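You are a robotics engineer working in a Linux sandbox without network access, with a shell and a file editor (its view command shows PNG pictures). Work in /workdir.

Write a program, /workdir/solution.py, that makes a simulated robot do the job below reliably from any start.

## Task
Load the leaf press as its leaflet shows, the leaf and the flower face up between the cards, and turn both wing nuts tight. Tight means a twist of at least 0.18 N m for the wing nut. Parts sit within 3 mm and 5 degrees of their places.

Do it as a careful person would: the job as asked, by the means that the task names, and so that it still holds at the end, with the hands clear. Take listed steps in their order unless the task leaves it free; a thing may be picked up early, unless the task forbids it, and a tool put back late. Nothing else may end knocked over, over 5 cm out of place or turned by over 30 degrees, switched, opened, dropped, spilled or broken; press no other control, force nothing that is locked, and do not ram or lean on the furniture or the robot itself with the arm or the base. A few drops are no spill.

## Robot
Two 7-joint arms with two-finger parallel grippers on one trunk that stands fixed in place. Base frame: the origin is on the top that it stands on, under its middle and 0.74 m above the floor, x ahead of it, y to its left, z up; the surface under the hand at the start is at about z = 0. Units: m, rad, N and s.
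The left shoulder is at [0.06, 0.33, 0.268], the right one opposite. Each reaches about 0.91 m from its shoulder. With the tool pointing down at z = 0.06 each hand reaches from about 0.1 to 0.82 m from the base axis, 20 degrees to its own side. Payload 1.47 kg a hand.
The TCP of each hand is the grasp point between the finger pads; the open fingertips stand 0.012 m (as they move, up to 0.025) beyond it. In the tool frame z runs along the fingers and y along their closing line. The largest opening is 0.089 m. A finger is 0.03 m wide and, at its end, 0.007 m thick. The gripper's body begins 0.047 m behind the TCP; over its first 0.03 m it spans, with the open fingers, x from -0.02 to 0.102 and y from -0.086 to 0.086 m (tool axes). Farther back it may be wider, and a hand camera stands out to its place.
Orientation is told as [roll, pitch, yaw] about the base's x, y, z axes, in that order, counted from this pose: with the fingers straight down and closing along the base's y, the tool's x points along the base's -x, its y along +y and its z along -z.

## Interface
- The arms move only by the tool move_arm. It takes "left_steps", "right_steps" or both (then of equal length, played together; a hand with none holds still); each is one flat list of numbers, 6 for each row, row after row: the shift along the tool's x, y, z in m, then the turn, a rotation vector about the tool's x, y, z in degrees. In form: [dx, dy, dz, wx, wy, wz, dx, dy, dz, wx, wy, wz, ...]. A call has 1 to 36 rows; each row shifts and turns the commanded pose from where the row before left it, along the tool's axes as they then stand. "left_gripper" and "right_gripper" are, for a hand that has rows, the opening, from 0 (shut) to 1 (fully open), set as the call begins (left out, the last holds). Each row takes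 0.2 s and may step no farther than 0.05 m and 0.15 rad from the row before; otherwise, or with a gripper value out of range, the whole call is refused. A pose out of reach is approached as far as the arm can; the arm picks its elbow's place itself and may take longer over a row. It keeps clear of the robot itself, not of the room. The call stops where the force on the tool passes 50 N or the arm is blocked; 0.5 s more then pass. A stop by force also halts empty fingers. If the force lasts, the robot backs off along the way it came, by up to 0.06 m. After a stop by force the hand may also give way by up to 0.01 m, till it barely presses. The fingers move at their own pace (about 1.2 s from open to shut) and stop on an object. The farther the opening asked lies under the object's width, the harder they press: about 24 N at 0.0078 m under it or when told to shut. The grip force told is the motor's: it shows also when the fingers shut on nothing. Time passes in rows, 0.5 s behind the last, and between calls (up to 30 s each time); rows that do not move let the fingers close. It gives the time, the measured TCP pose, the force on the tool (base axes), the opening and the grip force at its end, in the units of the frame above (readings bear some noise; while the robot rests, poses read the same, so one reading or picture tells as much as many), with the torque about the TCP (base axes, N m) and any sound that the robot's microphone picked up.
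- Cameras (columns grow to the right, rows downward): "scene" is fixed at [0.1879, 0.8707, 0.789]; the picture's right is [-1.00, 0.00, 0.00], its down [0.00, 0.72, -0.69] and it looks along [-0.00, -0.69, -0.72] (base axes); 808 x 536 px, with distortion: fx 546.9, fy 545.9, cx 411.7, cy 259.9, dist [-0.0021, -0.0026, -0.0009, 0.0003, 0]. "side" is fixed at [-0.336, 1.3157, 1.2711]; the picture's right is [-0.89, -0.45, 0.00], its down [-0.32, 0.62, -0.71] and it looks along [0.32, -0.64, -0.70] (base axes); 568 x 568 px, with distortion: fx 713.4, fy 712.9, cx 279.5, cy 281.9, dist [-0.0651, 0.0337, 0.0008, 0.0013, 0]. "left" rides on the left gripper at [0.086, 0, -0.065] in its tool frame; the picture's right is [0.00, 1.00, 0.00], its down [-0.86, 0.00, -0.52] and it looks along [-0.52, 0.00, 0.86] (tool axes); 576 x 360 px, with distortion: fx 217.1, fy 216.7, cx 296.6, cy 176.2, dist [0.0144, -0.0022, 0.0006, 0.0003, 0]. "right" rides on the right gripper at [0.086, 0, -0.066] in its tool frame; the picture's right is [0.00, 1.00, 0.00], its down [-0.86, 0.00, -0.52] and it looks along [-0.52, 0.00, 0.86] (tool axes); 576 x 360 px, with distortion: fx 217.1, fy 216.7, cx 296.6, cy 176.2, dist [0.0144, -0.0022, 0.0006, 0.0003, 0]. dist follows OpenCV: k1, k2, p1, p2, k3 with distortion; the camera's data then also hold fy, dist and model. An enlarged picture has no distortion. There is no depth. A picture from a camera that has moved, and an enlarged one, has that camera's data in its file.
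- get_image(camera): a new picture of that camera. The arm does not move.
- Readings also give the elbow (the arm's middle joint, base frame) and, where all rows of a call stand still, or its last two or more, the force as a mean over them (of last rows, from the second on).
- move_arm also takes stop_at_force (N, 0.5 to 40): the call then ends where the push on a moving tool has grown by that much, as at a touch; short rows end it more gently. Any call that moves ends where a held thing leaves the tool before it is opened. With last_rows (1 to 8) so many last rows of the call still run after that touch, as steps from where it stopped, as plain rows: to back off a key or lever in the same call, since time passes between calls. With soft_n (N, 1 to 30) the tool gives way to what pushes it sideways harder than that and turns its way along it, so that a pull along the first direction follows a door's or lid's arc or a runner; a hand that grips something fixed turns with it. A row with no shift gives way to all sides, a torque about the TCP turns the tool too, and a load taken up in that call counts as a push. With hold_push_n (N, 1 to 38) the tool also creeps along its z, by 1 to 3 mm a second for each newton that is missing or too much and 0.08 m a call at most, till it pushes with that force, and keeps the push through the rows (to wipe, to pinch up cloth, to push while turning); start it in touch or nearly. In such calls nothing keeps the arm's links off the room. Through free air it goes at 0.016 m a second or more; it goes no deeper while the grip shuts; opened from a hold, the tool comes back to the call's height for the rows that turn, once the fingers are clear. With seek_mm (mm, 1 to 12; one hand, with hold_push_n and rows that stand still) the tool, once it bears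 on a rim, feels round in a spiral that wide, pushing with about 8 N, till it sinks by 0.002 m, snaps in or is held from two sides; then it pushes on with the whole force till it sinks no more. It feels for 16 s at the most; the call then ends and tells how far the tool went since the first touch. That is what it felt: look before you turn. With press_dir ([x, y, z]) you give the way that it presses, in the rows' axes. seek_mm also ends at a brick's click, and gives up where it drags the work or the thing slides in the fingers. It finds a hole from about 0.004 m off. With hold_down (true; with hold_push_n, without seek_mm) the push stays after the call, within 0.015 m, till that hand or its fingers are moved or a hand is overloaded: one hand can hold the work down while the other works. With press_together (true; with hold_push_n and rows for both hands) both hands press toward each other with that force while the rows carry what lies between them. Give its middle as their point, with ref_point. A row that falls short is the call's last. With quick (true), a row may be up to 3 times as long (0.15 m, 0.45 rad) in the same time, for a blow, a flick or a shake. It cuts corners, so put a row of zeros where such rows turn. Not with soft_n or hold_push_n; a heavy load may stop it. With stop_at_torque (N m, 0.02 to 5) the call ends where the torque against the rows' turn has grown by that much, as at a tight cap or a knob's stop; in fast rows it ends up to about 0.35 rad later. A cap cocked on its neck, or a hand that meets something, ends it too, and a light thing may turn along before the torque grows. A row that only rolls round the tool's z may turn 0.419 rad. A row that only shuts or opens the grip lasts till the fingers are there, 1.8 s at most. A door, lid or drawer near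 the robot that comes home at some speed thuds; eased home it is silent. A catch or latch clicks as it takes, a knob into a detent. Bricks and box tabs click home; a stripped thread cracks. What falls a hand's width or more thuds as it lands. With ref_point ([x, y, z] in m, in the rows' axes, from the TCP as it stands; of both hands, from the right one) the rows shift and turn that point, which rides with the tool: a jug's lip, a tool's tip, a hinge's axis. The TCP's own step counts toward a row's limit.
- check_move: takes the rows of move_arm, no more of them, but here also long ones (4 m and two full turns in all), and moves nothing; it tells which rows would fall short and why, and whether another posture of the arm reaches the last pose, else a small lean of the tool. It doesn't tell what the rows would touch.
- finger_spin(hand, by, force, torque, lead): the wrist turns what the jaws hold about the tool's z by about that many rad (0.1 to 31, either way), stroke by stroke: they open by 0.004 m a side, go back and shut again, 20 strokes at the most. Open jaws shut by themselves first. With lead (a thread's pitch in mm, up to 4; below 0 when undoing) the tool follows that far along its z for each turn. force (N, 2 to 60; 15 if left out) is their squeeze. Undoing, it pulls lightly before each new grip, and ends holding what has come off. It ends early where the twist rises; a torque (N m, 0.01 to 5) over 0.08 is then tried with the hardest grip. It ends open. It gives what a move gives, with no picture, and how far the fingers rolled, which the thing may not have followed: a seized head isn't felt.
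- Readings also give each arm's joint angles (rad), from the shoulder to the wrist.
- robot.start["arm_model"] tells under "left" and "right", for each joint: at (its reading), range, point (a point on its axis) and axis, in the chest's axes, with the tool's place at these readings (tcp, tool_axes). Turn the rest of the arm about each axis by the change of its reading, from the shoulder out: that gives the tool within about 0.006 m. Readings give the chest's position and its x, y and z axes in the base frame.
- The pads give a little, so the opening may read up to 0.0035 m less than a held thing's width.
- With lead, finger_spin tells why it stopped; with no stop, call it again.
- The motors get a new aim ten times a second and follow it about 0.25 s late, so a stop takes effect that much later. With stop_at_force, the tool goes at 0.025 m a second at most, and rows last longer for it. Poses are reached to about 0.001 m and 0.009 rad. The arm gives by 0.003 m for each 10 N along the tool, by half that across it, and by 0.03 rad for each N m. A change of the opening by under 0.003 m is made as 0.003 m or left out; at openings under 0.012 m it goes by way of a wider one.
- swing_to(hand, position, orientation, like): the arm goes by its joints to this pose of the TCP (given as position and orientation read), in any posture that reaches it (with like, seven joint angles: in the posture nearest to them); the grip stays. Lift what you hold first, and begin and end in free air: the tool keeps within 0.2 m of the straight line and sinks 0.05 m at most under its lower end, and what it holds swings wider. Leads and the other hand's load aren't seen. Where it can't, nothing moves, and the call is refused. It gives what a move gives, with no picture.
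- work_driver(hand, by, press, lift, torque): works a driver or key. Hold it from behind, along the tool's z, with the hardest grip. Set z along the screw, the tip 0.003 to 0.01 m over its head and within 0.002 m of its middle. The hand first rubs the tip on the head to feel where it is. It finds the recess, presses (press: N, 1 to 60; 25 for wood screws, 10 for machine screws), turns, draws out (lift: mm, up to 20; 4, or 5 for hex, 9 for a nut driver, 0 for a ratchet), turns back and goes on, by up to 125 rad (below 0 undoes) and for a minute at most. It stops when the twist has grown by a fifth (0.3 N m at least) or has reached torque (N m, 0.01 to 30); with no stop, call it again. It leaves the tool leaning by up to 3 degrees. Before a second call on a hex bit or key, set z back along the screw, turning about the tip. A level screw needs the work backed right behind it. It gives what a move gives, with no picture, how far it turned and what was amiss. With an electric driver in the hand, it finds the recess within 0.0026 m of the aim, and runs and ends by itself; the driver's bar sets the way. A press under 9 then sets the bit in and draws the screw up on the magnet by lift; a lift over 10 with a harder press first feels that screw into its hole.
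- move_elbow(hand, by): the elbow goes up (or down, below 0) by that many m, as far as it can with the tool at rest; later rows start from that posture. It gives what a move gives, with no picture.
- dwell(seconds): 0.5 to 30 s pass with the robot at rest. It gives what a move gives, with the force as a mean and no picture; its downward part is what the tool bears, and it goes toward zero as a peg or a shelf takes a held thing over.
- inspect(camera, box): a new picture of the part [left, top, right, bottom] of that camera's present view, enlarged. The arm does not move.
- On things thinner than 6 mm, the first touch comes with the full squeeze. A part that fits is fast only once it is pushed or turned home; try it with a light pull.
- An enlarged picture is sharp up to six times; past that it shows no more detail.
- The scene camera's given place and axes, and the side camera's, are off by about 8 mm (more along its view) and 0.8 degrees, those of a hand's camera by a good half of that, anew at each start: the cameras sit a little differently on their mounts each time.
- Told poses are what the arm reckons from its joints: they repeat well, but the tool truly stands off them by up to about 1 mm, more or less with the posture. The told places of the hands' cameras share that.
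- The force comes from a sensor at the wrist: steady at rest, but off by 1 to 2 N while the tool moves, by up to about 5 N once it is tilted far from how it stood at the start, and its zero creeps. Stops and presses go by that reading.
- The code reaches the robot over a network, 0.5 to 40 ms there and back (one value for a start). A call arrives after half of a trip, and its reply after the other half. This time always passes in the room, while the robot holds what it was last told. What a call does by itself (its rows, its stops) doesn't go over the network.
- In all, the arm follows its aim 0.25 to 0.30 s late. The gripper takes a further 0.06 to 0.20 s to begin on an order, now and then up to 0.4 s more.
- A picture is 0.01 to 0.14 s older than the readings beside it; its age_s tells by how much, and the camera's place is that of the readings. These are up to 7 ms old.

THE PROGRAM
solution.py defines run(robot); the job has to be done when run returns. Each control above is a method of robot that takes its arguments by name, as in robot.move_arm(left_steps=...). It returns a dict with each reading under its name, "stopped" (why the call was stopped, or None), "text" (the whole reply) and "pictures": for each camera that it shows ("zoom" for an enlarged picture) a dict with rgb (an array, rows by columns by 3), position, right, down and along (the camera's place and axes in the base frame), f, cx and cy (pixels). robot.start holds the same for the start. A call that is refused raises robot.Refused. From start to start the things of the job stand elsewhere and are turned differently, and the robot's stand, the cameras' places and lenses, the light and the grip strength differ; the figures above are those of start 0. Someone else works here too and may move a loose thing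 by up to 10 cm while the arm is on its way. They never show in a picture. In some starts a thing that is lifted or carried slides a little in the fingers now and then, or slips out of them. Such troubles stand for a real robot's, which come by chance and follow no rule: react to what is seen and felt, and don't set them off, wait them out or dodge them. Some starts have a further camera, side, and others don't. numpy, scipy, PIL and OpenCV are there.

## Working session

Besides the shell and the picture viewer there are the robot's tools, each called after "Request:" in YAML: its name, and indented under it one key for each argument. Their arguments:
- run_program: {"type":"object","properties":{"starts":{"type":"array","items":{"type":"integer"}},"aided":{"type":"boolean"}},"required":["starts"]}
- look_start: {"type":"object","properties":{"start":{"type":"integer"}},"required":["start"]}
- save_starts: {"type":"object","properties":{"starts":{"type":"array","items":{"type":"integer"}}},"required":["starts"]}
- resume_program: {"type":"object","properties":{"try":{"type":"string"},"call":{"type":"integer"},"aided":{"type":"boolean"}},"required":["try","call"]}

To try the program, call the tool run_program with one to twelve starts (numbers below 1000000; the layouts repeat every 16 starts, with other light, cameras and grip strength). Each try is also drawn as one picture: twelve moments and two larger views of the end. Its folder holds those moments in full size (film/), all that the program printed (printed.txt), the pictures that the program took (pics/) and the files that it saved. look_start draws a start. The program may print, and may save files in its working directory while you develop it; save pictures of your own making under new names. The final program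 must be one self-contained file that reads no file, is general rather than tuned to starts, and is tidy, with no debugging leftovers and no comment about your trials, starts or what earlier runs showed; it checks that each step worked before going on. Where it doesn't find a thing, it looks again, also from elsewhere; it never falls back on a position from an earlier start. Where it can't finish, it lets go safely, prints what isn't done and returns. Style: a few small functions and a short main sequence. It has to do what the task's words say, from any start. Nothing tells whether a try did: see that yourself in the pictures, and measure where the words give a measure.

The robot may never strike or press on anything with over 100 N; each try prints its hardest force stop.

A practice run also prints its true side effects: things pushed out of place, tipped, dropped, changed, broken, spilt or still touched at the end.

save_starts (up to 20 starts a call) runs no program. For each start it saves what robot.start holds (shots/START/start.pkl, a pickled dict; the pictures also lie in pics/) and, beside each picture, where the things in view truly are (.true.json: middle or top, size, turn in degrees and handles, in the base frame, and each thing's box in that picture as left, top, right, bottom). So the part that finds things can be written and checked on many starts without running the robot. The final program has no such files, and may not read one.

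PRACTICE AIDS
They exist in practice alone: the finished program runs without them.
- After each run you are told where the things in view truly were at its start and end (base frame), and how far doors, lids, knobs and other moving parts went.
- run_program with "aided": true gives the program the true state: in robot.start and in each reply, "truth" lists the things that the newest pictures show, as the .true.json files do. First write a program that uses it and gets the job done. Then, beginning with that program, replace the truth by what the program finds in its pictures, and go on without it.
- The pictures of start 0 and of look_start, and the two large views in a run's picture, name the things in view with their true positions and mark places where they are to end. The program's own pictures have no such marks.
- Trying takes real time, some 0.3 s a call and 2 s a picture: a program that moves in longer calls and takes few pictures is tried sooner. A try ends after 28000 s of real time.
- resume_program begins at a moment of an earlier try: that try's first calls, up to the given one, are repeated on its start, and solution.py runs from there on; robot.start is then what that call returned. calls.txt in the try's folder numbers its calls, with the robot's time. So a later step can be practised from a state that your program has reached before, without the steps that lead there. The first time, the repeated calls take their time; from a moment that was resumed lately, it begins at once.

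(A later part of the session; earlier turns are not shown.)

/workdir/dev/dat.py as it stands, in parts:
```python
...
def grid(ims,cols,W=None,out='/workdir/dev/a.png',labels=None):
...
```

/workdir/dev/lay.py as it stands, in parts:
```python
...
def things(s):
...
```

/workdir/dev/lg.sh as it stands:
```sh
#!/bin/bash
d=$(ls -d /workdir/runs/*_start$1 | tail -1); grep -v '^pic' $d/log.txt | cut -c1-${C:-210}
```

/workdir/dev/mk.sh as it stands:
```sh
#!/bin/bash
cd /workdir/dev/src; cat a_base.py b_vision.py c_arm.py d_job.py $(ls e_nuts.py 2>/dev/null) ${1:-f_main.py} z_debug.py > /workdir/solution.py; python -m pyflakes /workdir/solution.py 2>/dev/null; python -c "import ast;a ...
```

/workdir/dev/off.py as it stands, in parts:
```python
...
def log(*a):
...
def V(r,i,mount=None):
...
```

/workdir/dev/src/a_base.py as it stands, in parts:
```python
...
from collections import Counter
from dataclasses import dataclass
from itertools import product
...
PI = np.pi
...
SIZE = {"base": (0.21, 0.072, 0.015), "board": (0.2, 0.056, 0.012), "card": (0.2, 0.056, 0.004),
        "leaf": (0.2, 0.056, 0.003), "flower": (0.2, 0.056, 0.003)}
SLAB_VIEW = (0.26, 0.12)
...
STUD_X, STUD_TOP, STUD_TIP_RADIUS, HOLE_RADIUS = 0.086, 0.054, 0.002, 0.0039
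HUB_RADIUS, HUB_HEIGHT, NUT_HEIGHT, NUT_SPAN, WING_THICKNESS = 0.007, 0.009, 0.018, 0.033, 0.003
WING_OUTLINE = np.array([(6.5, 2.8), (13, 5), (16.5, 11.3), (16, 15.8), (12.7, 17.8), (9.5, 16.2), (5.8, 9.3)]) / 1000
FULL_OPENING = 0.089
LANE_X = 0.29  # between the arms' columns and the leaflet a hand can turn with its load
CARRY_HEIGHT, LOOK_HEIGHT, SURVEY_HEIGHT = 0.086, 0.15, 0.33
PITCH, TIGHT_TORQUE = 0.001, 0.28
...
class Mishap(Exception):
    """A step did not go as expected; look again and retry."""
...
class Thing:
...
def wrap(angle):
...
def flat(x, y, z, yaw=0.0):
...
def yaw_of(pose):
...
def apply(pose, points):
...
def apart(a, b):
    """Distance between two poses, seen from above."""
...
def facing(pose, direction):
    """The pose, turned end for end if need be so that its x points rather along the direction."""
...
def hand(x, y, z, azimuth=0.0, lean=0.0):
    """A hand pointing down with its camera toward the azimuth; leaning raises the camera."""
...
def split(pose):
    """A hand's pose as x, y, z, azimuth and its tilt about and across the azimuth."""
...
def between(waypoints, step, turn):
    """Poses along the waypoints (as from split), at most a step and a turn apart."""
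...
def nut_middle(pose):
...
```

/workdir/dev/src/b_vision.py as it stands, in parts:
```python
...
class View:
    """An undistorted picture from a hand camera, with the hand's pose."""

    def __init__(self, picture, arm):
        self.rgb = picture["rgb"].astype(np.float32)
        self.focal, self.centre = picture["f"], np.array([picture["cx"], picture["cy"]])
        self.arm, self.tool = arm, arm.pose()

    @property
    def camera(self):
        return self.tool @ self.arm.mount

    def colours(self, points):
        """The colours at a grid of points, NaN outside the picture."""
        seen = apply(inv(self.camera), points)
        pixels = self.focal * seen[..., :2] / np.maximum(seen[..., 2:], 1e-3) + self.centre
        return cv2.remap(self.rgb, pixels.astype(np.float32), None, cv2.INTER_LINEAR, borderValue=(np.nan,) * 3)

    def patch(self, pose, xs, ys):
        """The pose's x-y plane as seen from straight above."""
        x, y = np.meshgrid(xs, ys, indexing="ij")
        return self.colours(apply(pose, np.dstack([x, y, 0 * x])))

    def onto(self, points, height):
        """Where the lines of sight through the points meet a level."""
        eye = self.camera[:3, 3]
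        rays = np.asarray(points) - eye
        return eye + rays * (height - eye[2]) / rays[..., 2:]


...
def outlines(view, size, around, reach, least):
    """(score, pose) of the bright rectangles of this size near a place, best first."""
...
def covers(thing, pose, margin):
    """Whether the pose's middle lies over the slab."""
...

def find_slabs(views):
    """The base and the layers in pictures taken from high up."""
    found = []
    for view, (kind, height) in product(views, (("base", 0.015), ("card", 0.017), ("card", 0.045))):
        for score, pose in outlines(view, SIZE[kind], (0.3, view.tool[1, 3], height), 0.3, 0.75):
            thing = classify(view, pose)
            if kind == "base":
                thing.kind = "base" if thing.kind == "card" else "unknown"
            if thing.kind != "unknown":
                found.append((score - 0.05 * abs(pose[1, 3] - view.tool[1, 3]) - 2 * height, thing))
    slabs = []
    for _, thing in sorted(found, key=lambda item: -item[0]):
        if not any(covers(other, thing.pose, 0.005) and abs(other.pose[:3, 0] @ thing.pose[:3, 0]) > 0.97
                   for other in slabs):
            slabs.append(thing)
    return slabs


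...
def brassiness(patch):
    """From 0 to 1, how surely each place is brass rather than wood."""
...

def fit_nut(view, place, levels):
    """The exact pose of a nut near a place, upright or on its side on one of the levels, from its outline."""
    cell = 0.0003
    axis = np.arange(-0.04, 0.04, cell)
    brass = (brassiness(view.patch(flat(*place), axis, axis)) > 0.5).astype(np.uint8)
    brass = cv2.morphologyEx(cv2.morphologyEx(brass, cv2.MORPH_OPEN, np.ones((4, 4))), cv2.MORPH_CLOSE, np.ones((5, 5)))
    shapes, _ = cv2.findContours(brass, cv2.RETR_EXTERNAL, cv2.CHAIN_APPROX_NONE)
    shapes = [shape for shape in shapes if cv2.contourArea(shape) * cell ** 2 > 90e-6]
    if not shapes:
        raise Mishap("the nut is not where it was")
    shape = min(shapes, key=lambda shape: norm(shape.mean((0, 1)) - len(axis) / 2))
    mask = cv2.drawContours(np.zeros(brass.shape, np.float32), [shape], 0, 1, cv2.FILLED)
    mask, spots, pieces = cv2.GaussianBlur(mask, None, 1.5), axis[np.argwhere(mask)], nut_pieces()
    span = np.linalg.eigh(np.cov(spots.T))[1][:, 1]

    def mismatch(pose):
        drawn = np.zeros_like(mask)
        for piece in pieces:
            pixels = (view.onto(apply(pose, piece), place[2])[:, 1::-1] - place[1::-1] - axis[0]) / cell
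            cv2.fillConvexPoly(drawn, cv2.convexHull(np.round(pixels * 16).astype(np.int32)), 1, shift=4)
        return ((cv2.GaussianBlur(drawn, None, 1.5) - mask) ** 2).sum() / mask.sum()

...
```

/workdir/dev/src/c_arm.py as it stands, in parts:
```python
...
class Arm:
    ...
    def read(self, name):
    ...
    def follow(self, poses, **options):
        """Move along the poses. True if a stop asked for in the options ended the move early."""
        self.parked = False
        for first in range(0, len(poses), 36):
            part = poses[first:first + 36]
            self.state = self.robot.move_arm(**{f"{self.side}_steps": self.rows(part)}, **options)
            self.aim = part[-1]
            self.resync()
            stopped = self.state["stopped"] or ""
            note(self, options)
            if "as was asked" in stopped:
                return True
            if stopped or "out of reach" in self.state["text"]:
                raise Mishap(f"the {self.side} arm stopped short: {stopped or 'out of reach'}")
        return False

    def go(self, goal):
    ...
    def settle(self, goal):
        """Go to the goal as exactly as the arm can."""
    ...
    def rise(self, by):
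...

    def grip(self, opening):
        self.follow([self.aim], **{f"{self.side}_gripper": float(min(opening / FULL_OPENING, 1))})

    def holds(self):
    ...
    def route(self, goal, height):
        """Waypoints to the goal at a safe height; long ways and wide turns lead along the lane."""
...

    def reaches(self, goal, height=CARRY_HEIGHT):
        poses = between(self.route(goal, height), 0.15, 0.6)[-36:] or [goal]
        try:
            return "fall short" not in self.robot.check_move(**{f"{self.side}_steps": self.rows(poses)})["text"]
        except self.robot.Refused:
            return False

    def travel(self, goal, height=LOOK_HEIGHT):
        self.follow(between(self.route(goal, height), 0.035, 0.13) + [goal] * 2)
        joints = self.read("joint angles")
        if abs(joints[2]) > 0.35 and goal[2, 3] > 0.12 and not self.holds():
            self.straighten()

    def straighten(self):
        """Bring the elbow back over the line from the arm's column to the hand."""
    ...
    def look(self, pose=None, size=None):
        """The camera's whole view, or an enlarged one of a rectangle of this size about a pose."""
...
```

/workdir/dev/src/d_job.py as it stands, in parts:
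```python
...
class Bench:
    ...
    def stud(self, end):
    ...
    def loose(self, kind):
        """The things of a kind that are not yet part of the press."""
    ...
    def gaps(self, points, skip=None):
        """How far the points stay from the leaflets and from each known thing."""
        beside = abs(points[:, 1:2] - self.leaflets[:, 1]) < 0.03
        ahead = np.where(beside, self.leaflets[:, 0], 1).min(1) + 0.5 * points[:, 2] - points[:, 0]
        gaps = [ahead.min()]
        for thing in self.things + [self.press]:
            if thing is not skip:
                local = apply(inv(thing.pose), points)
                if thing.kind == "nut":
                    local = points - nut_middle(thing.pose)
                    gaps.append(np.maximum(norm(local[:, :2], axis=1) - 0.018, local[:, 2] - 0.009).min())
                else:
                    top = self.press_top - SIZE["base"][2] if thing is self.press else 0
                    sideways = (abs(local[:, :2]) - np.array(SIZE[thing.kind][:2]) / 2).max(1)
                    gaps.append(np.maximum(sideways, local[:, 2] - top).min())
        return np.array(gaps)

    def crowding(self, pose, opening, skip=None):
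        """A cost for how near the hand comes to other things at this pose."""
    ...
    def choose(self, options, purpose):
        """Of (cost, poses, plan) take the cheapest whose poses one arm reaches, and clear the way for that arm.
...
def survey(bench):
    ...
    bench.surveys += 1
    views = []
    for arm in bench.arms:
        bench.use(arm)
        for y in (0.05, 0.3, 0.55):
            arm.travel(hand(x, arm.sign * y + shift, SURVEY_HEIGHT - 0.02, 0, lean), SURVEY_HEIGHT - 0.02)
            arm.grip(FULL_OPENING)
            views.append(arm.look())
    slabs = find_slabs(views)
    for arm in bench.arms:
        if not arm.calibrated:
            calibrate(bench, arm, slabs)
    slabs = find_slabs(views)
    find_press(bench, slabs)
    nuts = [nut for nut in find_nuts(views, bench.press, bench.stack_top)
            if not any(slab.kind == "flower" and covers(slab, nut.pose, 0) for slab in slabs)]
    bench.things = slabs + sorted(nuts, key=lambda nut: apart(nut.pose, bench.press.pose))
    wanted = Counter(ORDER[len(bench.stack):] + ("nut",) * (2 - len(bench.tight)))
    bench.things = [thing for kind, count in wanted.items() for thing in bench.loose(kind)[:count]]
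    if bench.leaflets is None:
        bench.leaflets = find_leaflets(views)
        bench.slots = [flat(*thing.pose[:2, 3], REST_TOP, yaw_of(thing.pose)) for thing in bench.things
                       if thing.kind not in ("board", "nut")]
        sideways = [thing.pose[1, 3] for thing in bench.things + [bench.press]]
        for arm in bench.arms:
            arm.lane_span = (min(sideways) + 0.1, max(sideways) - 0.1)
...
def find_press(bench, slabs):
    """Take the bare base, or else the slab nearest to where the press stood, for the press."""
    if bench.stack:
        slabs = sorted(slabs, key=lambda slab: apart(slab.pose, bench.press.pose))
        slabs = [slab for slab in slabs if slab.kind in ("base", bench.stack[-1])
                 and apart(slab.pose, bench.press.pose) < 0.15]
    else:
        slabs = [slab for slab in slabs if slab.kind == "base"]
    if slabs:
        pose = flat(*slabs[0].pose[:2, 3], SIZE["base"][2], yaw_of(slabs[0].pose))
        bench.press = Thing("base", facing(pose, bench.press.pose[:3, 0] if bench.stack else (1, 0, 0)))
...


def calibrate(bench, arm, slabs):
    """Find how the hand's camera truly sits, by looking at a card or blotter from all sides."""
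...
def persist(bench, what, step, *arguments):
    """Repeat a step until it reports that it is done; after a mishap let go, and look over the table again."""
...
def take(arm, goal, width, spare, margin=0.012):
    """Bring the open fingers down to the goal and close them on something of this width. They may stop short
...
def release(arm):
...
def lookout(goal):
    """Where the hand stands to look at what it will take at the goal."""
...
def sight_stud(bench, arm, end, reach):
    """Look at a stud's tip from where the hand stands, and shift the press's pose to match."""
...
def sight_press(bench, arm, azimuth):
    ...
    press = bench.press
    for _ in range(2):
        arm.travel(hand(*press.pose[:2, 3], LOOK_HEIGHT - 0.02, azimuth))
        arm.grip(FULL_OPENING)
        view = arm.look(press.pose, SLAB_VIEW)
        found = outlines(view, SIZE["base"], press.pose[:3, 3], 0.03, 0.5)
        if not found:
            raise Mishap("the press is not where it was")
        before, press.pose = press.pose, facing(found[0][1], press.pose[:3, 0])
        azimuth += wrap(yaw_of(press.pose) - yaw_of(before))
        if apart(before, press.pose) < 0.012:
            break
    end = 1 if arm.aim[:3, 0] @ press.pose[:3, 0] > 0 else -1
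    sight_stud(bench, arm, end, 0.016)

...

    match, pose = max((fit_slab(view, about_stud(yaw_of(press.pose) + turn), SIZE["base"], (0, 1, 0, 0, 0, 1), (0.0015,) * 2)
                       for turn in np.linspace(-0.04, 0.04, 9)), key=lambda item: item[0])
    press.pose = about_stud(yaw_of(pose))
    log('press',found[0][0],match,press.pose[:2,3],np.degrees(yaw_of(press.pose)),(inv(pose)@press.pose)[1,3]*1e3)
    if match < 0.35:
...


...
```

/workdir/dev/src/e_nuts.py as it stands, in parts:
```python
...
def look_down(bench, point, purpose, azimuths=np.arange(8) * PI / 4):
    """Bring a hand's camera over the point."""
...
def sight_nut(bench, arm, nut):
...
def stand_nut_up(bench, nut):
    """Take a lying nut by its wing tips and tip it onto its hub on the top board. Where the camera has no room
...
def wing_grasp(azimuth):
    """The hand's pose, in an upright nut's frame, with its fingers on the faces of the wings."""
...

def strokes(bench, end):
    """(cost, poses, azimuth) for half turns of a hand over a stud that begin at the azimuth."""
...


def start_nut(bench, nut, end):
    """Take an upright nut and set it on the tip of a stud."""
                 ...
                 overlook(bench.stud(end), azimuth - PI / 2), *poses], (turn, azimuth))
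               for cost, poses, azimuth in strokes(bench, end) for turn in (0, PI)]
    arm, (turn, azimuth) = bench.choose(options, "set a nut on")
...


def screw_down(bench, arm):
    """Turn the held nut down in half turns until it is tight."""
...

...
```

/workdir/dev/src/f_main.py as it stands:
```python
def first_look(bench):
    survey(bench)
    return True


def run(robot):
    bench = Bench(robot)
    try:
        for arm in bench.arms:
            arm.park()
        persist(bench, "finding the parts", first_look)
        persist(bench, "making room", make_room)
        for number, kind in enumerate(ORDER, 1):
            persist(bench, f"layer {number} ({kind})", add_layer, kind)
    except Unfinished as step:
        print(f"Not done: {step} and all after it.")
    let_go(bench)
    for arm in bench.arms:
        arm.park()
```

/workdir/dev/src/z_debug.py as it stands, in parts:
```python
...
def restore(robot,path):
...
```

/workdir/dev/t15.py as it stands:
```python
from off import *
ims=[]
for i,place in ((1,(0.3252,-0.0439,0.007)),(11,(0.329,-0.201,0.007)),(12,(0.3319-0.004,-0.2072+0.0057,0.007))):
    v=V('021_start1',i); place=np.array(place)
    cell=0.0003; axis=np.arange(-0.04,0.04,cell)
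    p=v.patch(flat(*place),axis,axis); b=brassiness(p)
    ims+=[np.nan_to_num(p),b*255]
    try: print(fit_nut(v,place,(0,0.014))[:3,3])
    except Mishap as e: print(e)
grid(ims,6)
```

```bash
cd /workdir/dev/src; python - <<'EOF'
import re
def sub(f, a, b):
    s=open(f).read(); assert s.count(a)==1,(f,a,s.count(a)); open(f,'w').write(s.replace(a,b))
sub('c_arm.py','if "as was asked" in stopped:','if "asked" in stopped:')
sub('c_arm.py','''    def reaches(self, goal, height=CARRY_HEIGHT):
        poses = between(self.route(goal, height), 0.15, 0.6)[-36:] or [goal]''','''    def reaches(self, goal):
        poses = between(self.route(goal, LOOK_HEIGHT), 0.15, 0.6)[-36:] or [goal]''')
sub('c_arm.py','''        self.follow(between(self.route(goal, height), 0.035, 0.13) + [goal] * 2)
        joints = self.read("joint angles")
        if abs(joints[2]) > 0.35 and goal[2, 3] > 0.12 and not self.holds():
            self.straighten()
''','''        self.follow(between(self.route(goal, height)[:-1], 0.035, 0.13))
        if abs(self.read("joint angles")[2]) > 0.35 and self.aim[2, 3] > 0.12 and not self.holds():
            self.straighten()
        self.go(goal)
''')
sub('c_arm.py','''    def grip(self, opening):''','''    def ease(self):
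        """Take the push off what the hand bears on."""
        for _ in range(3):
            if self.read("contact_force")[2] > 3:
                self.rise(0.0003 * (self.read("contact_force")[2] - 1))

    def grip(self, opening):''')
# vision
sub('b_vision.py','''    brass = cv2.morphologyEx(cv2.morphologyEx(brass, cv2.MORPH_OPEN, np.ones((4, 4))), cv2.MORPH_CLOSE, np.ones((5, 5)))
''','''    brass = bridged(cv2.morphologyEx(brass, cv2.MORPH_OPEN, np.ones((4, 4))))
''')
sub('b_vision.py','''GaussianBlur(drawn, None, 1.5)''','''GaussianBlur(bridged(drawn), None, 1.5)''')
sub('b_vision.py','''def fit_nut(''','''def bridged(mask):
    """The mask with narrow gaps, such as gleams leave, filled in."""
    return cv2.morphologyEx(mask, cv2.MORPH_CLOSE, cv2.getStructuringElement(cv2.MORPH_ELLIPSE, (13, 13)))


def fit_nut(''')
sub('b_vision.py','''def find_slabs(views):
    """The base and the layers in pictures taken from high up."""
    found = []
    for view, (kind, height) in product(views, (("base", 0.015), ("card", 0.017), ("card", 0.045))):''','''def find_slabs(views, shapes):
    """The base and the layers in pictures taken from high up; shapes lists the (size's name, height) to look for."""
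    found = []
    for view, (kind, height) in product(views, shapes):''')
sub('b_vision.py',''' - 0.05 * abs(pose[1, 3] - view.tool[1, 3]) - 2 * height, thing))''',''' - 0.05 * abs(pose[1, 3] - view.tool[1, 3]) - height, thing))''')
# job
sub('d_job.py','''    @property
    def press_top(self):
        return self.stack_top + NUT_HEIGHT if self.tight else STUD_TOP

''','')
sub('d_job.py','''        gaps = [ahead.min()]
        for thing in self.things + [self.press]:
            if thing is not skip:
                local = apply(inv(thing.pose), points)
                if thing.kind == "nut":
                    local = points - nut_middle(thing.pose)
                    gaps.append(np.maximum(norm(local[:, :2], axis=1) - 0.018, local[:, 2] - 0.009).min())
                else:
                    top = self.press_top - SIZE["base"][2] if thing is self.press else 0
                    sideways = (abs(local[:, :2]) - np.array(SIZE[thing.kind][:2]) / 2).max(1)
                    gaps.append(np.maximum(sideways, local[:, 2] - top).min())
        return np.array(gaps)
''','''        blocks = [(flat(*nut_middle(thing.pose)), NUT_BLOCK) if thing.kind == "nut" else (thing.pose, SIZE[thing.kind])
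                  for thing in self.things if thing is not skip]
        if skip is not self.press:
            blocks.append((flat(0, 0, self.stack_top - SIZE["base"][2]) @ self.press.pose, SIZE["base"]))
            blocks += [(flat(*self.stud(end)), NUT_BLOCK if end in self.tight else (0.006, 0.006)) for end in (1, -1)]
        gaps = [ahead.min()]
        for pose, size in blocks:
            top = 0.01 if size is NUT_BLOCK else 0
            gaps.append((np.c_[abs(apply(inv(pose), points)[:, :2]), apply(inv(pose), points)[:, 2]]
                         - (size[0] / 2, size[1] / 2, top)).max(1).min())
        return np.array(gaps)
''')
sub('a_base.py','''FULL_OPENING =''','''NUT_BLOCK = (0.034, 0.034)
FULL_OPENING =''')
sub('d_job.py','''    slabs = find_slabs(views)
    for arm in bench.arms:
        if not arm.calibrated:
            calibrate(bench, arm, slabs)
    slabs = find_slabs(views)
''','''    shapes = [("card", 0.017), ("card" if bench.stack else "base", bench.stack_top)]
    for arm in bench.arms:
        if not arm.calibrated:
            calibrate(bench, arm, find_slabs(views, shapes))
    slabs = find_slabs(views, shapes)
''')
sub('d_job.py','''            if not any(slab.kind == "flower" and covers(slab, nut.pose, 0) for slab in slabs)]
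''','''            if not any(slab.kind == "flower" and covers(slab, nut.pose, 0) for slab in slabs)
            and abs(nut.pose[1, 3] - bench.press.pose[1, 3]) < 0.33]
''')
sub('d_job.py','''        slabs = [slab for slab in slabs if slab.kind in ("base", bench.stack[-1])
                 and apart(slab.pose, bench.press.pose) < 0.15]''','''        slabs = [slab for slab in slabs if slab.kind == bench.stack[-1] and apart(slab.pose, bench.press.pose) < 0.15]''')
sub('d_job.py','''    for _ in range(2):
        arm.travel(hand(*press.pose[:2, 3], LOOK_HEIGHT - 0.02, azimuth))
        arm.grip(FULL_OPENING)
        view = arm.look(press.pose, SLAB_VIEW)
        found = outlines(view, SIZE["base"], press.pose[:3, 3], 0.03, 0.5)
        if not found:
            raise Mishap("the press is not where it was")
        before, press.pose = press.pose, facing(found[0][1], press.pose[:3, 0])
        azimuth += wrap(yaw_of(press.pose) - yaw_of(before))
        if apart(before, press.pose) < 0.012:
            break
''','''    arm.travel(hand(*press.pose[:2, 3], LOOK_HEIGHT - 0.02, azimuth))
    arm.grip(FULL_OPENING)
    view = arm.look(press.pose, SLAB_VIEW)
''')
sub('d_job.py','np.linspace(-0.04, 0.04, 9))','np.linspace(-0.07, 0.07, 15))')
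sub('d_job.py',"log('press',found[0][0],match","log('press',match")
s=open('e_nuts.py').read()
s=s[:s.index('def screw_down')]+'''def regrip_nut(bench, end):
    """Take hold of a nut that already sits on the stud. Gives the arm, or None if the stud is bare."""
    nut = Thing("nut", flat(*bench.stud(end)[:2], bench.stack_top))
    arm = look_down(bench, bench.stud(end), "look at a stud")
    try:
        sight_stud(bench, arm, end, 0.016)
        nut.pose = flat(*bench.stud(end)[:2], bench.stack_top)
        sight_nut(bench, arm, nut)
    except Mishap:
        return None
    if apart(nut.pose, flat(*bench.stud(end))) > 0.004 or nut.pose[2, 2] < 0.5:
        return None
    options = [strokes(bench, end, yaw_of(nut.pose) + turn) for turn in (0, PI)]
    arm, azimuth = bench.choose(options, "take a nut on its stud")
    goal = flat(*bench.stud(end)[:2], bench.stack_top) @ wing_grasp(azimuth)
    arm.travel(lookout(goal))
    take(arm, goal, WING_THICKNESS, 0.009, 0.007)
    return arm


def half_turn(arm, axis, azimuth):
    """Turn the held nut by half a turn, or until it is tight. The push keeps the loose press from turning along."""
    def turned(*angles):
        return [hand(*axis, arm.aim[2, 3], azimuth - angle) for angle in angles]

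    if arm.follow(turned(*np.linspace(0, PI, 21)), hold_push_n=9, stop_at_torque=0.09):
        for angle in np.arange(wrap(azimuth - split(arm.pose())[3] - 1) + 1, PI + 0.04, 0.08):
            arm.follow(turned(angle) * 4, hold_push_n=22)
            log('  step',angle,arm.read('contact_force'),arm.read('moment'))
            if arm.read("moment")[2] > TIGHT_TORQUE:
                return True
    return False


def screw_down(bench, arm):
    """Turn the held nut down in half turns until it is tight on the top board."""
    *axis, _, azimuth = split(arm.pose())[:4]
    heights = []
    while len(heights) < 5 or heights[-1] < heights[-5] - PITCH / 2:
        tight = half_turn(arm, axis, azimuth)
        heights.append(arm.pose()[2, 3])
        log('stroke',split(arm.pose()),arm.read('contact_force'),arm.read('moment'),arm.read('grip_width'),arm.read('joint angles')[2])
        if not arm.holds():
            raise Mishap("the fingers lost the nut")
        arm.ease()
        arm.taken_from = None
        if tight:
            release(arm)
            if heights[-1] - wing_grasp(0)[2, 3] > bench.stack_top + 0.002:
                raise Mishap("the nut jams above the board")
            return
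        arm.grip(0.044)
        arm.follow([hand(*axis, heights[-1], azimuth - angle) for angle in np.linspace(PI, 0, 9)])
        arm.settle(hand(*axis, heights[-1], azimuth))
        arm.grip(0)
    raise Mishap("the nut does not run down the thread")


def add_nut(bench, end):
    """Put a nut on the stud at this end of the press and turn it tight."""
    arm = regrip_nut(bench, end) if bench.tried["nut", end] else None
    if arm is None:
        bench.tried["nut", end] = 0
        nuts = bench.loose("nut")
        if not nuts:
            raise Mishap("no wing nut was seen")
        nut = min(nuts, key=lambda nut: apart(nut.pose, bench.press.pose))
        sight_nut(bench, look_down(bench, nut_middle(nut.pose), "look at a nut"), nut)
        if nut.pose[2, 2] < 0.5:
            stand_nut_up(bench, nut)
            return False
        bench.tried["nut", end] += 1
        arm = start_nut(bench, nut, end)
        bench.things.remove(nut)
    screw_down(bench, arm)
    bench.tight.append(end)
    return True
'''
a=s.index('def strokes'); b=s.index('def start_nut')
s=s[:a]+'''def strokes(bench, end, azimuth):
    """(cost, poses, azimuth) for a half turn of a hand over a stud that begins at the azimuth."""
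    poses = [flat(*bench.stud(end)[:2], bench.stack_top) @ wing_grasp(azimuth - turn) for turn in np.linspace(0, PI, 5)]
    return sum(bench.crowding(pose, 0.044, bench.press) for pose in poses), poses, azimuth


'''+s[b:]
s=s.replace("for cost, poses, azimuth in strokes(bench, end) for turn in (0, PI)]","for cost, poses, azimuth in [strokes(bench, end, azimuth) for azimuth in np.arange(16) * PI / 8]\n               for turn in (0, PI)]")
open('e_nuts.py','w').write(s)
sub('f_main.py','''    except Unfinished''','''        for end in (1, -1):
            persist(bench, "a wing nut", add_nut, end)
    except Unfinished''')
EOF
cat > m_nuts.py <<'EOF'


def run(robot):
    bench = restore(robot, '/workdir/runs/020_start1/cp_6_0.pkl')
    try:
        for end in (1, -1):
            persist(bench, f"nut {end}", add_nut, end)
        log('again')
        arm = regrip_nut(bench, 1)
        x, y, z, az = split(arm.pose())[:4]
        for k in range(0, 24):
            arm.follow([hand(x, y, arm.aim[2, 3], az - 0.05 * k)] * 4, hold_push_n=22 if k < 6 else 36)
            log(k, arm.read('contact_force'), arm.read('moment'), [(t['yaw']) for t in arm.state['truth'] if t['name'] in ('wing nut', 'press base')], [l for l in arm.state['text'].split('\n') if 'sound' in l or 'crack' in l])
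        arm.ease(); release(arm)
    except Unfinished as step:
        print(f"Not done: {step} and all after it.")
EOF
cd ..; python t15.py; cd ..; dev/mk.sh m_nuts.py
```

```text
nut [0.576 0.009 0.76 0.607 0.127 0.848] [ 0.3255 -0.0441  0.007 ] 54.81 [ 0.8172 -0.5763  0.    ]
[ 0.3255 -0.0441  0.007 ]
nut [0.544 0.011 0.796 0.582 0.11 0.899] [ 0.3318 -0.2073  0.007 ] -145 [-0.5734  0.8193  0.    ]
[ 0.3318 -0.2073  0.007 ]
nut [0.555 0.013 0.764 0.595 0.14 0.873] [ 0.3325 -0.2072  0.007 ] -144.1 [-0.5859  0.8104  0.    ]
[ 0.3325 -0.2072  0.007 ]
```

Request:
resume_program:
  try: "020_start1"
  call: 277
  aided: true

```text
start 1: the program crashed; ended at 1087 s after 426 calls; force stops 0; side effects: none; picture: runs/024_start1/film.png
truly, at the start (base frame, m): press base middle [0.194, -0.086, 0.027], turned -88.0 degrees; corrugated card middle [0.287, 0.158, 0.016], turned 0.0 degrees; leaf blotter middle [0.245, -0.374, 0.016], turned -13.0 degrees; corrugated card middle [0.287, 0.244, 0.016], turned 0.0 degrees; flower blotter middle [0.287, 0.072, 0.016], turned 0.0 degrees; corrugated card middle [0.264, -0.29, 0.016], turned -13.0 degrees; top board middle [0.278, 0.391, 0.015], turned -146.0 degrees; wing nut middle [0.333, -0.049, 0.007], turned 55.0 degrees; wing nut middle [0.327, -0.2, 0.007], turned -145.0 degrees; leaf press leaflet middle [0.558, -0.059, 0.133], turned -92.0 degrees; long slatted rest middle [0.287, 0.201, 0.007], turned -90.0 degrees; short slatted rest middle [0.255, -0.332, 0.007], turned -103.0 degrees; root brew flagon middle [0.327, -0.525, 0.068], turned -90.0 degrees; airlock bell middle [0.202, -0.475, 0.016], turned -90.0 degrees; yellow bung middle [0.212, -0.545, 0.014], turned -90.0 degrees
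truly, at the end (base frame, m): press base middle [0.182, -0.083, 0.027], turned -96.0 degrees; corrugated card middle [0.183, -0.083, 0.032], turned -96.0 degrees; leaf blotter middle [0.183, -0.083, 0.021], turned -96.0 degrees; corrugated card middle [0.182, -0.083, 0.025], turned -97.0 degrees; flower blotter middle [0.182, -0.083, 0.028], turned -96.0 degrees; corrugated card middle [0.182, -0.083, 0.018], turned 84.0 degrees; top board middle [0.183, -0.084, 0.04], turned 84.0 degrees; wing nut middle [0.172, -0.168, 0.055], turned 92.0 degrees; wing nut middle [0.191, 0.003, 0.055], turned 145.0 degrees; short slatted rest middle [0.255, -0.332, 0.007], turned -103.0 degrees; red airlock middle [0.367, -0.702, 0.051], turned -90.0 degrees; long slatted rest middle [0.287, 0.201, 0.007], turned -90.0 degrees; airlock block middle [0.367, -0.74, 0.017], turned -90.0 degrees; leaf press leaflet middle [0.558, -0.059, 0.133], turned -92.0 degrees; root brew flagon middle [0.327, -0.525, 0.068], turned -90.0 degrees; yellow airlock cap middle [0.367, -0.61, 0.006], turned -90.0 degrees
Traceback (most recent call last):
  File "solution.py", line 1183, in run
    x, y, z, az = split(arm.pose())[:4]
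                        ^^^^^^^^
AttributeError: 'NoneType' object has no attribute 'pose'
```

```bash
cd /workdir; C=150 dev/lg.sh 1 | head -130
```

```text
choose look at a nut left 0.0007879 [ 0.2834 -0.0016  0.09   -0.7854 -0.      0.    ]
nut [0.554 0.008 0.765 0.596 0.115 0.861] [ 0.3253 -0.0441  0.007 ] 54.76 [ 0.8167 -0.5771  0.    ]
choose stand a nut up left 0.01493 [ 0.3437 -0.0571  0.026  -0.6151 -0.      0.    ]
nut [0.578 0.01 0.763 0.612 0.13 0.846] [ 0.3256 -0.0441  0.007 ] 54.74 [ 0.8165 -0.5773  0.    ]
took 0.0326 19.2 0 [-0.1 0.7 0.3]
 * 512.3 left [ 0.1953 -0.0801  0.0777 -1.5674 -0.0017 -1.096 ] [-0.7 0.9 1.1] elb 0.557 stopped in row 20 (left hand): the force on the tool changed 
choose look at a nut left 0.001667 [ 0.1952 -0.0184  0.112  -1.5708 -0.      0.    ]
nut [0.042 0.663 0.748] [ 0.1943 -0.0837  0.045 ] -178.8 [0. 0. 1.]
choose set a nut on right 0.0181 [ 0.1943 -0.0837  0.0808  0.0204 -0.      0.    ]
nut [0.013 0.833 0.857] [ 0.1941 -0.0841  0.045 ] -177.8 [0. 0. 1.]
took 0.0032 17.5 0 [0.1 -0.3 0.2]
held [-0.2447  0.0049 35.5998]
 * 568.3 right [ 0.1488 -0.2203  0.1131  0.7856 -0.001  -0.002 ] [0 0.3 -0.3] elb 0.2429  []
 * 569.5 right [ 0.1494 -0.22    0.1134  0.7836 -0.001  -0.002 ] [0 0 0] elb 0.2429  []
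stud 0.9857 1.4 -0
 * 573.1 right [ 0.199  -0.172   0.1036  2.3546 -0.003   0.004 ] [-0.1 0 0] elb 0.2449  []
 * 574.2 right [ 0.1981 -0.172   0.0935  2.3546 -0.003   0.004 ] [0 0.1 0.1] elb 0.2511  []
 * 576.8 right [ 0.1985 -0.1721  0.0871  2.3546 -0.003   0.004 ] [0.1 -0.3 0.7] elb 0.2509 stopped in row 9 (right hand): the force on the tool change
sunk 0.0025 [-0.1414 -0.0682  6.4998  1.5958  3.     -4.    ] [0.1 -0.3 0.7]
stroke [ 0.1991 -0.1723  0.0863 -0.7856  0.003   0.    ] [-3.8 -3.6 10] [-0.08 0.01 0.03] 0.0032 -0.922
 * 587 right [ 0.1987 -0.1716  0.0852  2.3616 -0.004  -0.003 ] [0.2 -0.4 0.2] elb 0.3037  []
 * 588.2 right [ 0.1985 -0.1716  0.0862  2.3566 -0.002  -0.004 ] [-0.1 -0.1 0.3] elb 0.3051  []
 * 589.8 right [ 0.1984 -0.1717  0.0861  2.3566 -0.002  -0.004 ] [0 0.1 0.2] elb 0.3051  []
stroke [ 0.1993 -0.1719  0.0852 -0.7836 -0.005  -0.    ] [-3.2 -3.3 9.9] [-0.07 0.04 0.03] 0.0032 -0.747
stroke [ 0.1991 -0.1719  0.0847 -0.7816 -0.002   0.    ] [-3.6 -3.3 9.2] [-0.06 0.04 0.03] 0.0032 -0.576
stroke [ 0.1986 -0.1716  0.0837 -0.7906 -0.005   0.002 ] [-2.1 -2.4 6.7] [0 0.03 0.02] 0.0032 -0.421
stroke [ 0.1983 -0.1712  0.083  -0.7856 -0.004   0.004 ] [-2.6 -3.8 9.1] [-0.05 0.06 0.03] 0.0032 -0.288
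stroke [ 0.1992 -0.1708  0.0827 -0.7836 -0.004   0.002 ] [-3.2 0.1 7.8] [0.05 0.15 0.03] 0.0032 -0.173
stroke [ 0.1985 -0.1721  0.0821 -0.7856 -0.002   0.003 ] [-3.2 -0.5 7.8] [-0.01 0.06 0.03] 0.0032 -0.077
stroke [ 0.1987 -0.1723  0.0817 -0.7876 -0.002   0.    ] [-3.4 -3.5 9.7] [-0.03 0.02 0.03] 0.0032 0.012
stroke [ 0.199  -0.1712  0.0812 -0.7816  0.002   0.002 ] [-3.3 -0.3 8.1] [-0.03 0.01 0.03] 0.0032 0.089
stroke [ 0.199  -0.1708  0.0806 -0.7816  0.      0.003 ] [-2.9 0.1 7.7] [-0.02 0 0.01] 0.0032 0.159
stroke [ 0.1985 -0.1721  0.0798 -0.7816  0.003  -0.002 ] [-3 0.1 8.5] [-0.04 0.02 0.02] 0.0032 0.215
stroke [ 0.1991 -0.1721  0.0798 -0.7786  0.001   0.002 ] [-3 -1.2 8.6] [-0.03 0 0.08] 0.0032 0.267
 * 758.2 right [ 0.1989 -0.1725  0.0803  2.2866  0.007   0.002 ] [-0.7 -0.8 1.5] elb 0.5118 stopped in row 3 (right hand): the torque grew by the amou
  step 0.06801 [-6.3 -6.6 22.6] [-0.1 0.07 -0.04]
  step 0.148 [-4.2 -5.6 23.6] [-0.09 0.11 0.07]
  step 0.228 [-1.6 -4.1 21.3] [-0.07 -0.01 0.08]
  step 0.308 [0.3 -3.3 21.9] [-0.15 -0.11 0.14]
  step 0.388 [2.6 -6.5 24.3] [-0.11 -0.11 0.15]
  step 0.468 [2.1 -2.8 22.8] [-0.16 -0.14 0.19]
  step 0.548 [4.6 -1.8 23.3] [-0.2 -0.17 0.21]
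  step 0.628 [3.9 1.2 22.3] [-0.17 -0.17 0.31]
stroke [ 0.1991 -0.1709  0.0793  1.7346 -0.007  -0.003 ] [3.9 1.2 22.3] [-0.17 -0.17 0.31] 0.0035 -0.264
DONE nut 1 537.8 775.5
choose look at a nut right 0.004608 [ 0.2789 -0.25    0.09    0.7854 -0.     -0.    ]
nut [0.54 0.011 0.809 0.58 0.119 0.915] [ 0.3324 -0.2073  0.007 ] -144.8 [-0.5758  0.8176  0.    ]
choose stand a nut up right 0.01842 [ 0.3195 -0.1889  0.026   2.1844 -0.      0.    ]
nut [0.569 0.018 0.794 0.621 0.141 0.879] [ 0.3322 -0.2075  0.007 ] -145.2 [-0.5711  0.8209  0.    ]
took 0.0326 19.1 0 [-0.3 -0.3 0.6]
 * 818 right [ 0.1906 -0.0863  0.0775  0.0028  0.0011 -1.094 ] [-3.2 1.2 0] elb 0.5298 stopped in row 20 (right hand): the force on the tool changed b
choose look at a nut left 0.003924 [ 0.1485 -0.0383  0.112  -0.7854 -0.      0.    ]
nut [0.052 0.836 0.713] [ 0.1942 -0.0867  0.045 ] 89.76 [0. 0. 1.]
choose set a nut on left 0.01302 [ 0.1942 -0.0867  0.0808 -1.575  -0.     -0.    ]
nut [0.016 0.828 0.814] [ 0.1946 -0.0859  0.045 ] 90.44 [0. 0. 1.]
took 0.0032 17.6 0 [-0.3 0.4 0.3]
held [-0.3614  0.0954 35.9   ]
stud 0.9864 -0.6 -3.3
 * 879.5 left [ 0.1945 -0.0036  0.0867  0.3926 -0.002  -0.002 ] [0.1 0.5 0.4] elb 0.5649 stopped in row 9 (left hand): the force on the tool changed b
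sunk 0.0032 [-0.1917  0.0516  7.2     0.1084  2.      2.    ] [0.1 0.5 0.4]
stroke [ 0.1958 -0.0041  0.086  -2.7476  0.005   0.004 ] [0.8 4.5 9.3] [0.01 0.05 0.02] 0.0032 0.154
stroke [ 0.1955 -0.0042  0.0857 -2.7476  0.005   0.003 ] [0.6 3.4 7.2] [-0.04 0 0.01] 0.0032 0.239
stroke [ 0.1936 -0.0045  0.0854 -2.7466  0.002   0.002 ] [-1.7 2.3 9] [-0.03 0.18 0.01] 0.0032 0.305
stroke [ 0.1946 -0.0041  0.0851 -2.7486  0.003   0.002 ] [-2 1.2 7.2] [0.01 0.07 0.02] 0.0032 0.351
stroke [ 0.1958 -0.0046  0.0844 -2.7416  0.002   0.004 ] [0.2 4 9.7] [0.04 0.08 0.01] 0.0032 0.38
stroke [ 0.1937 -0.0042  0.0834 -2.7486  0.003   0.    ] [-1.2 1.7 7.1] [-0.02 0.07 0.01] 0.0032 0.407
stroke [ 0.1946 -0.0036  0.0826 -2.7456  0.007   0.002 ] [-1.8 2.6 9.9] [0.05 0.1 0.01] 0.0032 0.429
stroke [ 0.195  -0.0039  0.0819 -2.7476  0.005   0.002 ] [0.7 3.2 7.5] [0 0.1 0.02] 0.0032 0.456
stroke [ 0.195  -0.0041  0.0814 -2.7486  0.007   0.005 ] [0.9 2.9 7.2] [0.07 0.08 0.02] 0.0032 0.466
stroke [ 0.1943 -0.0041  0.0807 -2.7476  0.002   0.003 ] [-1.4 3 8.2] [0.08 0.06 0.01] 0.0032 0.469
stroke [ 0.1945 -0.0041  0.0805 -2.7486  0.      0.    ] [-1.7 2.6 8.6] [0.05 0.04 0.02] 0.0032 0.475
stroke [ 0.1949 -0.004   0.0801 -2.7456  0.005   0.001 ] [-2.3 3.5 8.4] [0.06 0.05 0.07] 0.0032 0.483
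 * 1058 left [ 0.1943 -0.004   0.0799  0.2656  0.005  -0.004 ] [-1.4 0.4 1.4] elb 0.5639 stopped in row 4 (left hand): the torque grew by the amount a
  step 0.127 [-6 8.4 22.6] [0.13 0.12 -0.08]
  step 0.207 [-4.4 7.1 23.7] [0.12 0.14 0.08]
  step 0.287 [-2.4 4.6 21.8] [0.07 0.2 0.1]
  step 0.367 [-4.2 3.2 23.2] [0.08 0.02 0.12]
  step 0.447 [-3.2 1.8 24.5] [0.05 0.08 0.16]
  step 0.527 [-1 -0.8 22.7] [-0.02 0.12 0.19]
  step 0.607 [0.9 -3 20.8] [-0.04 0.11 0.21]
  step 0.687 [0.2 -3.9 22.5] [-0.07 0.15 0.22]
  step 0.767 [1.6 -4.6 21.9] [-0.02 0.15 0.24]
  step 0.847 [2.2 -4.2 19.4] [-0.08 -0.1 0.25]
  step 0.927 [1.9 -2.2 22.5] [-0.1 -0.1 0.28]
  step 1.007 [1.1 -1.1 21.4] [-0.07 -0.11 0.32]
stroke [ 0.1942 -0.0024  0.0794 -0.6106 -0.002  -0.007 ] [1.1 -1.1 21.4] [-0.07 -0.11 0.32] 0.0035 0.66
DONE nut -1 1081 833.8
again
choose look at a stud left 0.001388 [ 0.1979 -0.1076  0.114  -1.5708 -0.      0.    ]
stud 0.5882 3.4 -14.3
```

```bash
cd /workdir; grep -n " 105[78]\.\| 108[01]\." runs/024_start1/calls.txt; cat > dev/src/m_t.py <<'EOF'


def run(robot):
    bench = restore(robot, '/workdir/runs/024_start1/cp_6_1.pkl')
    for a in bench.arms: a.aim = a.pose()
    arm = bench.arms[0]; arm.parked = False; bench.arms[1].parked = True
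    x, y, z, az = split(arm.pose())[:4]
    axis = np.array([x, y])
    def show(tag):
        log(tag, split(arm.pose())[:4], arm.read('contact_force'), arm.read('moment'), [(t['centre'][:2], t['yaw']) for t in arm.state['truth'] if t['name'] == 'press base' or t['name']=='wing nut' and abs(t['centre'][1]-y)<0.03], [l for l in arm.state['text'].split('\n') if 'sound' in l or 'crack' in l])
    def tighten(n, push, stop):
        nonlocal axis
        for k in range(1, n):
            arm.follow([hand(*axis, arm.aim[2, 3], az - 0.08 * k)] * 4, hold_push_n=push); show(k)
            axis = axis + 0.0001 * np.array(arm.read('contact_force')[:2])
            if arm.read('moment')[2] > stop: break
        arm.ease(); show('eased'); release(arm); show('released')
    tighten(14, 25, 0.26)
    arm = regrip_nut(bench, 1)
    x, y, z, az = split(arm.pose())[:4]; axis = np.array([x, y])
    tighten(22, 36, 0.7)
EOF
cd dev/src; python - <<'EOF'
def sub(f, a, b):
    s=open(f).read(); assert s.count(a)==1,(f,a,s.count(a)); open(f,'w').write(s.replace(a,b))
sub('e_nuts.py','''    try:
        sight_stud(bench, arm, end, 0.016)
        nut.pose = flat(*bench.stud(end)[:2], bench.stack_top)
        sight_nut(bench, arm, nut)
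    except Mishap:
        return None
    if apart(nut.pose, flat(*bench.stud(end))) > 0.004 or nut.pose[2, 2] < 0.5:
        return None
''','''    try:
        sight_nut(bench, arm, nut)
    except Mishap:
        return None
    with suppress(Mishap):
        sight_stud(bench, arm, end, 0.02)
    if apart(nut.pose, flat(*bench.stud(end))) > 0.009 or nut.pose[2, 2] < 0.5:
        return None
    bench.press.pose = flat(*(nut.pose[:3, 3] - bench.stud(end))[:2], 0) @ bench.press.pose
''')
sub('a_base.py','from dataclasses','from contextlib import suppress\nfrom dataclasses')
EOF
cd /workdir; dev/mk.sh m_t.py
```

```text
680:680 1057.3 s move_arm
681:681 1058.5 s move_arm
698:698 1080.7 s move_arm
699:699 1080.7 s check_move
```

Request:
resume_program:
  try: "024_start1"
  call: 681
  aided: true

```text
start 1: the program crashed; ended at 1087 s after 22 calls; force stops 0; side effects: none; picture: runs/025_start1/film.png
truly, at the start (base frame, m): press base middle [0.194, -0.086, 0.027], turned -88.0 degrees; corrugated card middle [0.287, 0.158, 0.016], turned 0.0 degrees; leaf blotter middle [0.245, -0.374, 0.016], turned -13.0 degrees; corrugated card middle [0.287, 0.244, 0.016], turned 0.0 degrees; flower blotter middle [0.287, 0.072, 0.016], turned 0.0 degrees; corrugated card middle [0.264, -0.29, 0.016], turned -13.0 degrees; top board middle [0.278, 0.391, 0.015], turned -146.0 degrees; wing nut middle [0.333, -0.049, 0.007], turned 55.0 degrees; wing nut middle [0.327, -0.2, 0.007], turned -145.0 degrees; leaf press leaflet middle [0.558, -0.059, 0.133], turned -92.0 degrees; long slatted rest middle [0.287, 0.201, 0.007], turned -90.0 degrees; short slatted rest middle [0.255, -0.332, 0.007], turned -103.0 degrees; root brew flagon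 middle [0.327, -0.525, 0.068], turned -90.0 degrees; airlock bell middle [0.202, -0.475, 0.016], turned -90.0 degrees; yellow bung middle [0.212, -0.545, 0.014], turned -90.0 degrees
truly, at the end (base frame, m): press base middle [0.184, -0.084, 0.027], turned -94.0 degrees; corrugated card middle [0.185, -0.084, 0.032], turned -94.0 degrees; leaf blotter middle [0.185, -0.084, 0.021], turned -94.0 degrees; corrugated card middle [0.185, -0.084, 0.025], turned -95.0 degrees; flower blotter middle [0.185, -0.084, 0.028], turned -94.0 degrees; corrugated card middle [0.185, -0.084, 0.018], turned 86.0 degrees; top board middle [0.185, -0.085, 0.04], turned 86.0 degrees; wing nut middle [0.178, -0.17, 0.055], turned 94.0 degrees; wing nut middle [0.191, 0.002, 0.055], turned 149.0 degrees; short slatted rest middle [0.255, -0.332, 0.007], turned -103.0 degrees; red airlock middle [0.367, -0.702, 0.051], turned -90.0 degrees; long slatted rest middle [0.287, 0.201, 0.007], turned -90.0 degrees; airlock block middle [0.367, -0.74, 0.017], turned -90.0 degrees; leaf press leaflet middle [0.558, -0.059, 0.133], turned -92.0 degrees; root brew flagon middle [0.327, -0.525, 0.068], turned -90.0 degrees; yellow airlock cap middle [0.367, -0.61, 0.006], turned -90.0 degrees
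Traceback (most recent call last):
  File "solution.py", line 1195, in run
    x, y, z, az = split(arm.pose())[:4]; axis = np.array([x, y])
                        ^^^^^^^^
AttributeError: 'NoneType' object has no attribute 'pose'
```

```bash
cd /workdir; C=190 dev/lg.sh 1 | head -130
```

```text
1 [ 0.196  -0.0056  0.0795  0.1906] [-3.3 8.4 24.6] [0.18 0.1 0.08] [[[0.195 -0.092] -90] [[0.196 -0.006] -169]] []
2 [ 0.1961 -0.0057  0.0794  0.1136] [-2.3 4.2 25.3] [0.1 0.03 0.11] [[[0.195 -0.092] -90] [[0.196 -0.006] -173]] []
3 [ 0.1961 -0.0056  0.0794  0.0316] [-0.2 1.3 27.5] [0.05 0.08 0.13] [[[0.195 -0.092] -90] [[0.196 -0.006] -178]] []
4 [ 0.1958 -0.0055  0.0794 -0.0457] [3.2 -2.4 26.5] [-0.05 0.12 0.16] [[[0.195 -0.092] -90] [[0.196 -0.006] 178]] []
5 [ 0.1949 -0.0043  0.0795 -0.1276] [5 -4.8 24.8] [-0.1 -0.01 0.13] [[[0.192 -0.09] -92] [[0.195 -0.004] 173]] []
6 [ 0.1948 -0.0041  0.0795 -0.2126] [3 -6.4 24.2] [-0.13 0.06 0.15] [[[0.192 -0.09] -92] [[0.195 -0.004] 168]] []
7 [ 0.1947 -0.0036  0.0796 -0.2876] [2 -6.3 24.2] [-0.18 -0.15 0.17] [[[0.191 -0.09] -93] [[0.194 -0.004] 164]] []
8 [ 0.1948 -0.0035  0.0795 -0.3646] [-0.4 -4.3 25.8] [-0.18 -0.2 0.25] [[[0.19 -0.089] -93] [[0.194 -0.004] 160]] []
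9 [ 0.1948 -0.0033  0.0795 -0.4506] [1 -3.8 24.1] [-0.09 0.02 0.25] [[[0.19 -0.089] -93] [[0.194 -0.003] 155]] []
10 [ 0.1948 -0.0035  0.0795 -0.5256] [1.4 0.4 25.7] [-0.08 -0.15 0.31] [[[0.19 -0.089] -93] [[0.194 -0.003] 151]] []
eased [ 0.1916  0.0013  0.0797 -0.5376] [2 -2 3.5] [-0.14 -0.12 0.05] [[[0.185 -0.084] -94] [[0.191 0.002] 149]] []
released [ 0.1905  0.0024  0.1173 -0.5427] [0 0.1 0.5] [-0.01 -0.01 -0.01] [[[0.184 -0.084] -94] [[0.191 0.002] 149]] []
choose look at a stud left 0.001335 [ 0.1985 -0.1043  0.114  -1.5708 -0.      0.    ]
nut [0.349 1.19 0.854] [ 0.1774 -0.1686  0.045 ] 95.2 [0. 0. 1.]
```

```bash
cd /workdir; cat > dev/t15.py <<'EOF'
from off import *
ims=[]
for r,i,place in (('025_start1',0,(0.1985,-0.172,0.052)),('024_start1',2,(0.1943,-0.0837,0.052)),('024_start1',3,(0.1943,-0.0837,0.052))):
    v=V(r,i); place=np.array(place)
    cell=0.0003; axis=np.arange(-0.04,0.04,cell)
    p=v.patch(flat(*place),axis,axis); b=brassiness(p)
    yellow = (p[..., 1] - p[..., 2]) / (p[..., 1] + p[..., 2] + 20)
    ims+=[np.nan_to_num(p),b*255,np.nan_to_num(yellow)*400]
    print(np.nanpercentile(yellow,[5,25,50,75,90,97,99]))
    try: print(fit_nut(v,place,(0.045,))[:3,3])
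    except Mishap as e: print(e)
grid(ims,3)
EOF
cd dev; python t15.py
```

```text
[0.0755 0.0857 0.0933 0.1138 0.1318 0.2531 0.3718]
nut [0.363 1.327 0.864] [ 0.1775 -0.1689  0.045 ] 94.57 [0. 0. 1.]
that is no wing nut
[0.0783 0.0921 0.1117 0.1277 0.1381 0.3333 0.3999]
nut [0.041 0.663 0.75] [ 0.1943 -0.0837  0.045 ] -178.6 [0. 0. 1.]
[ 0.1943 -0.0837  0.045 ]
[0.1035 0.1284 0.1424 0.1532 0.1638 0.3642 0.433 ]
nut [0.015 0.85 0.865] [ 0.1941 -0.084   0.045 ] -178.4 [0. 0. 1.]
[ 0.1941 -0.084   0.045 ]
```

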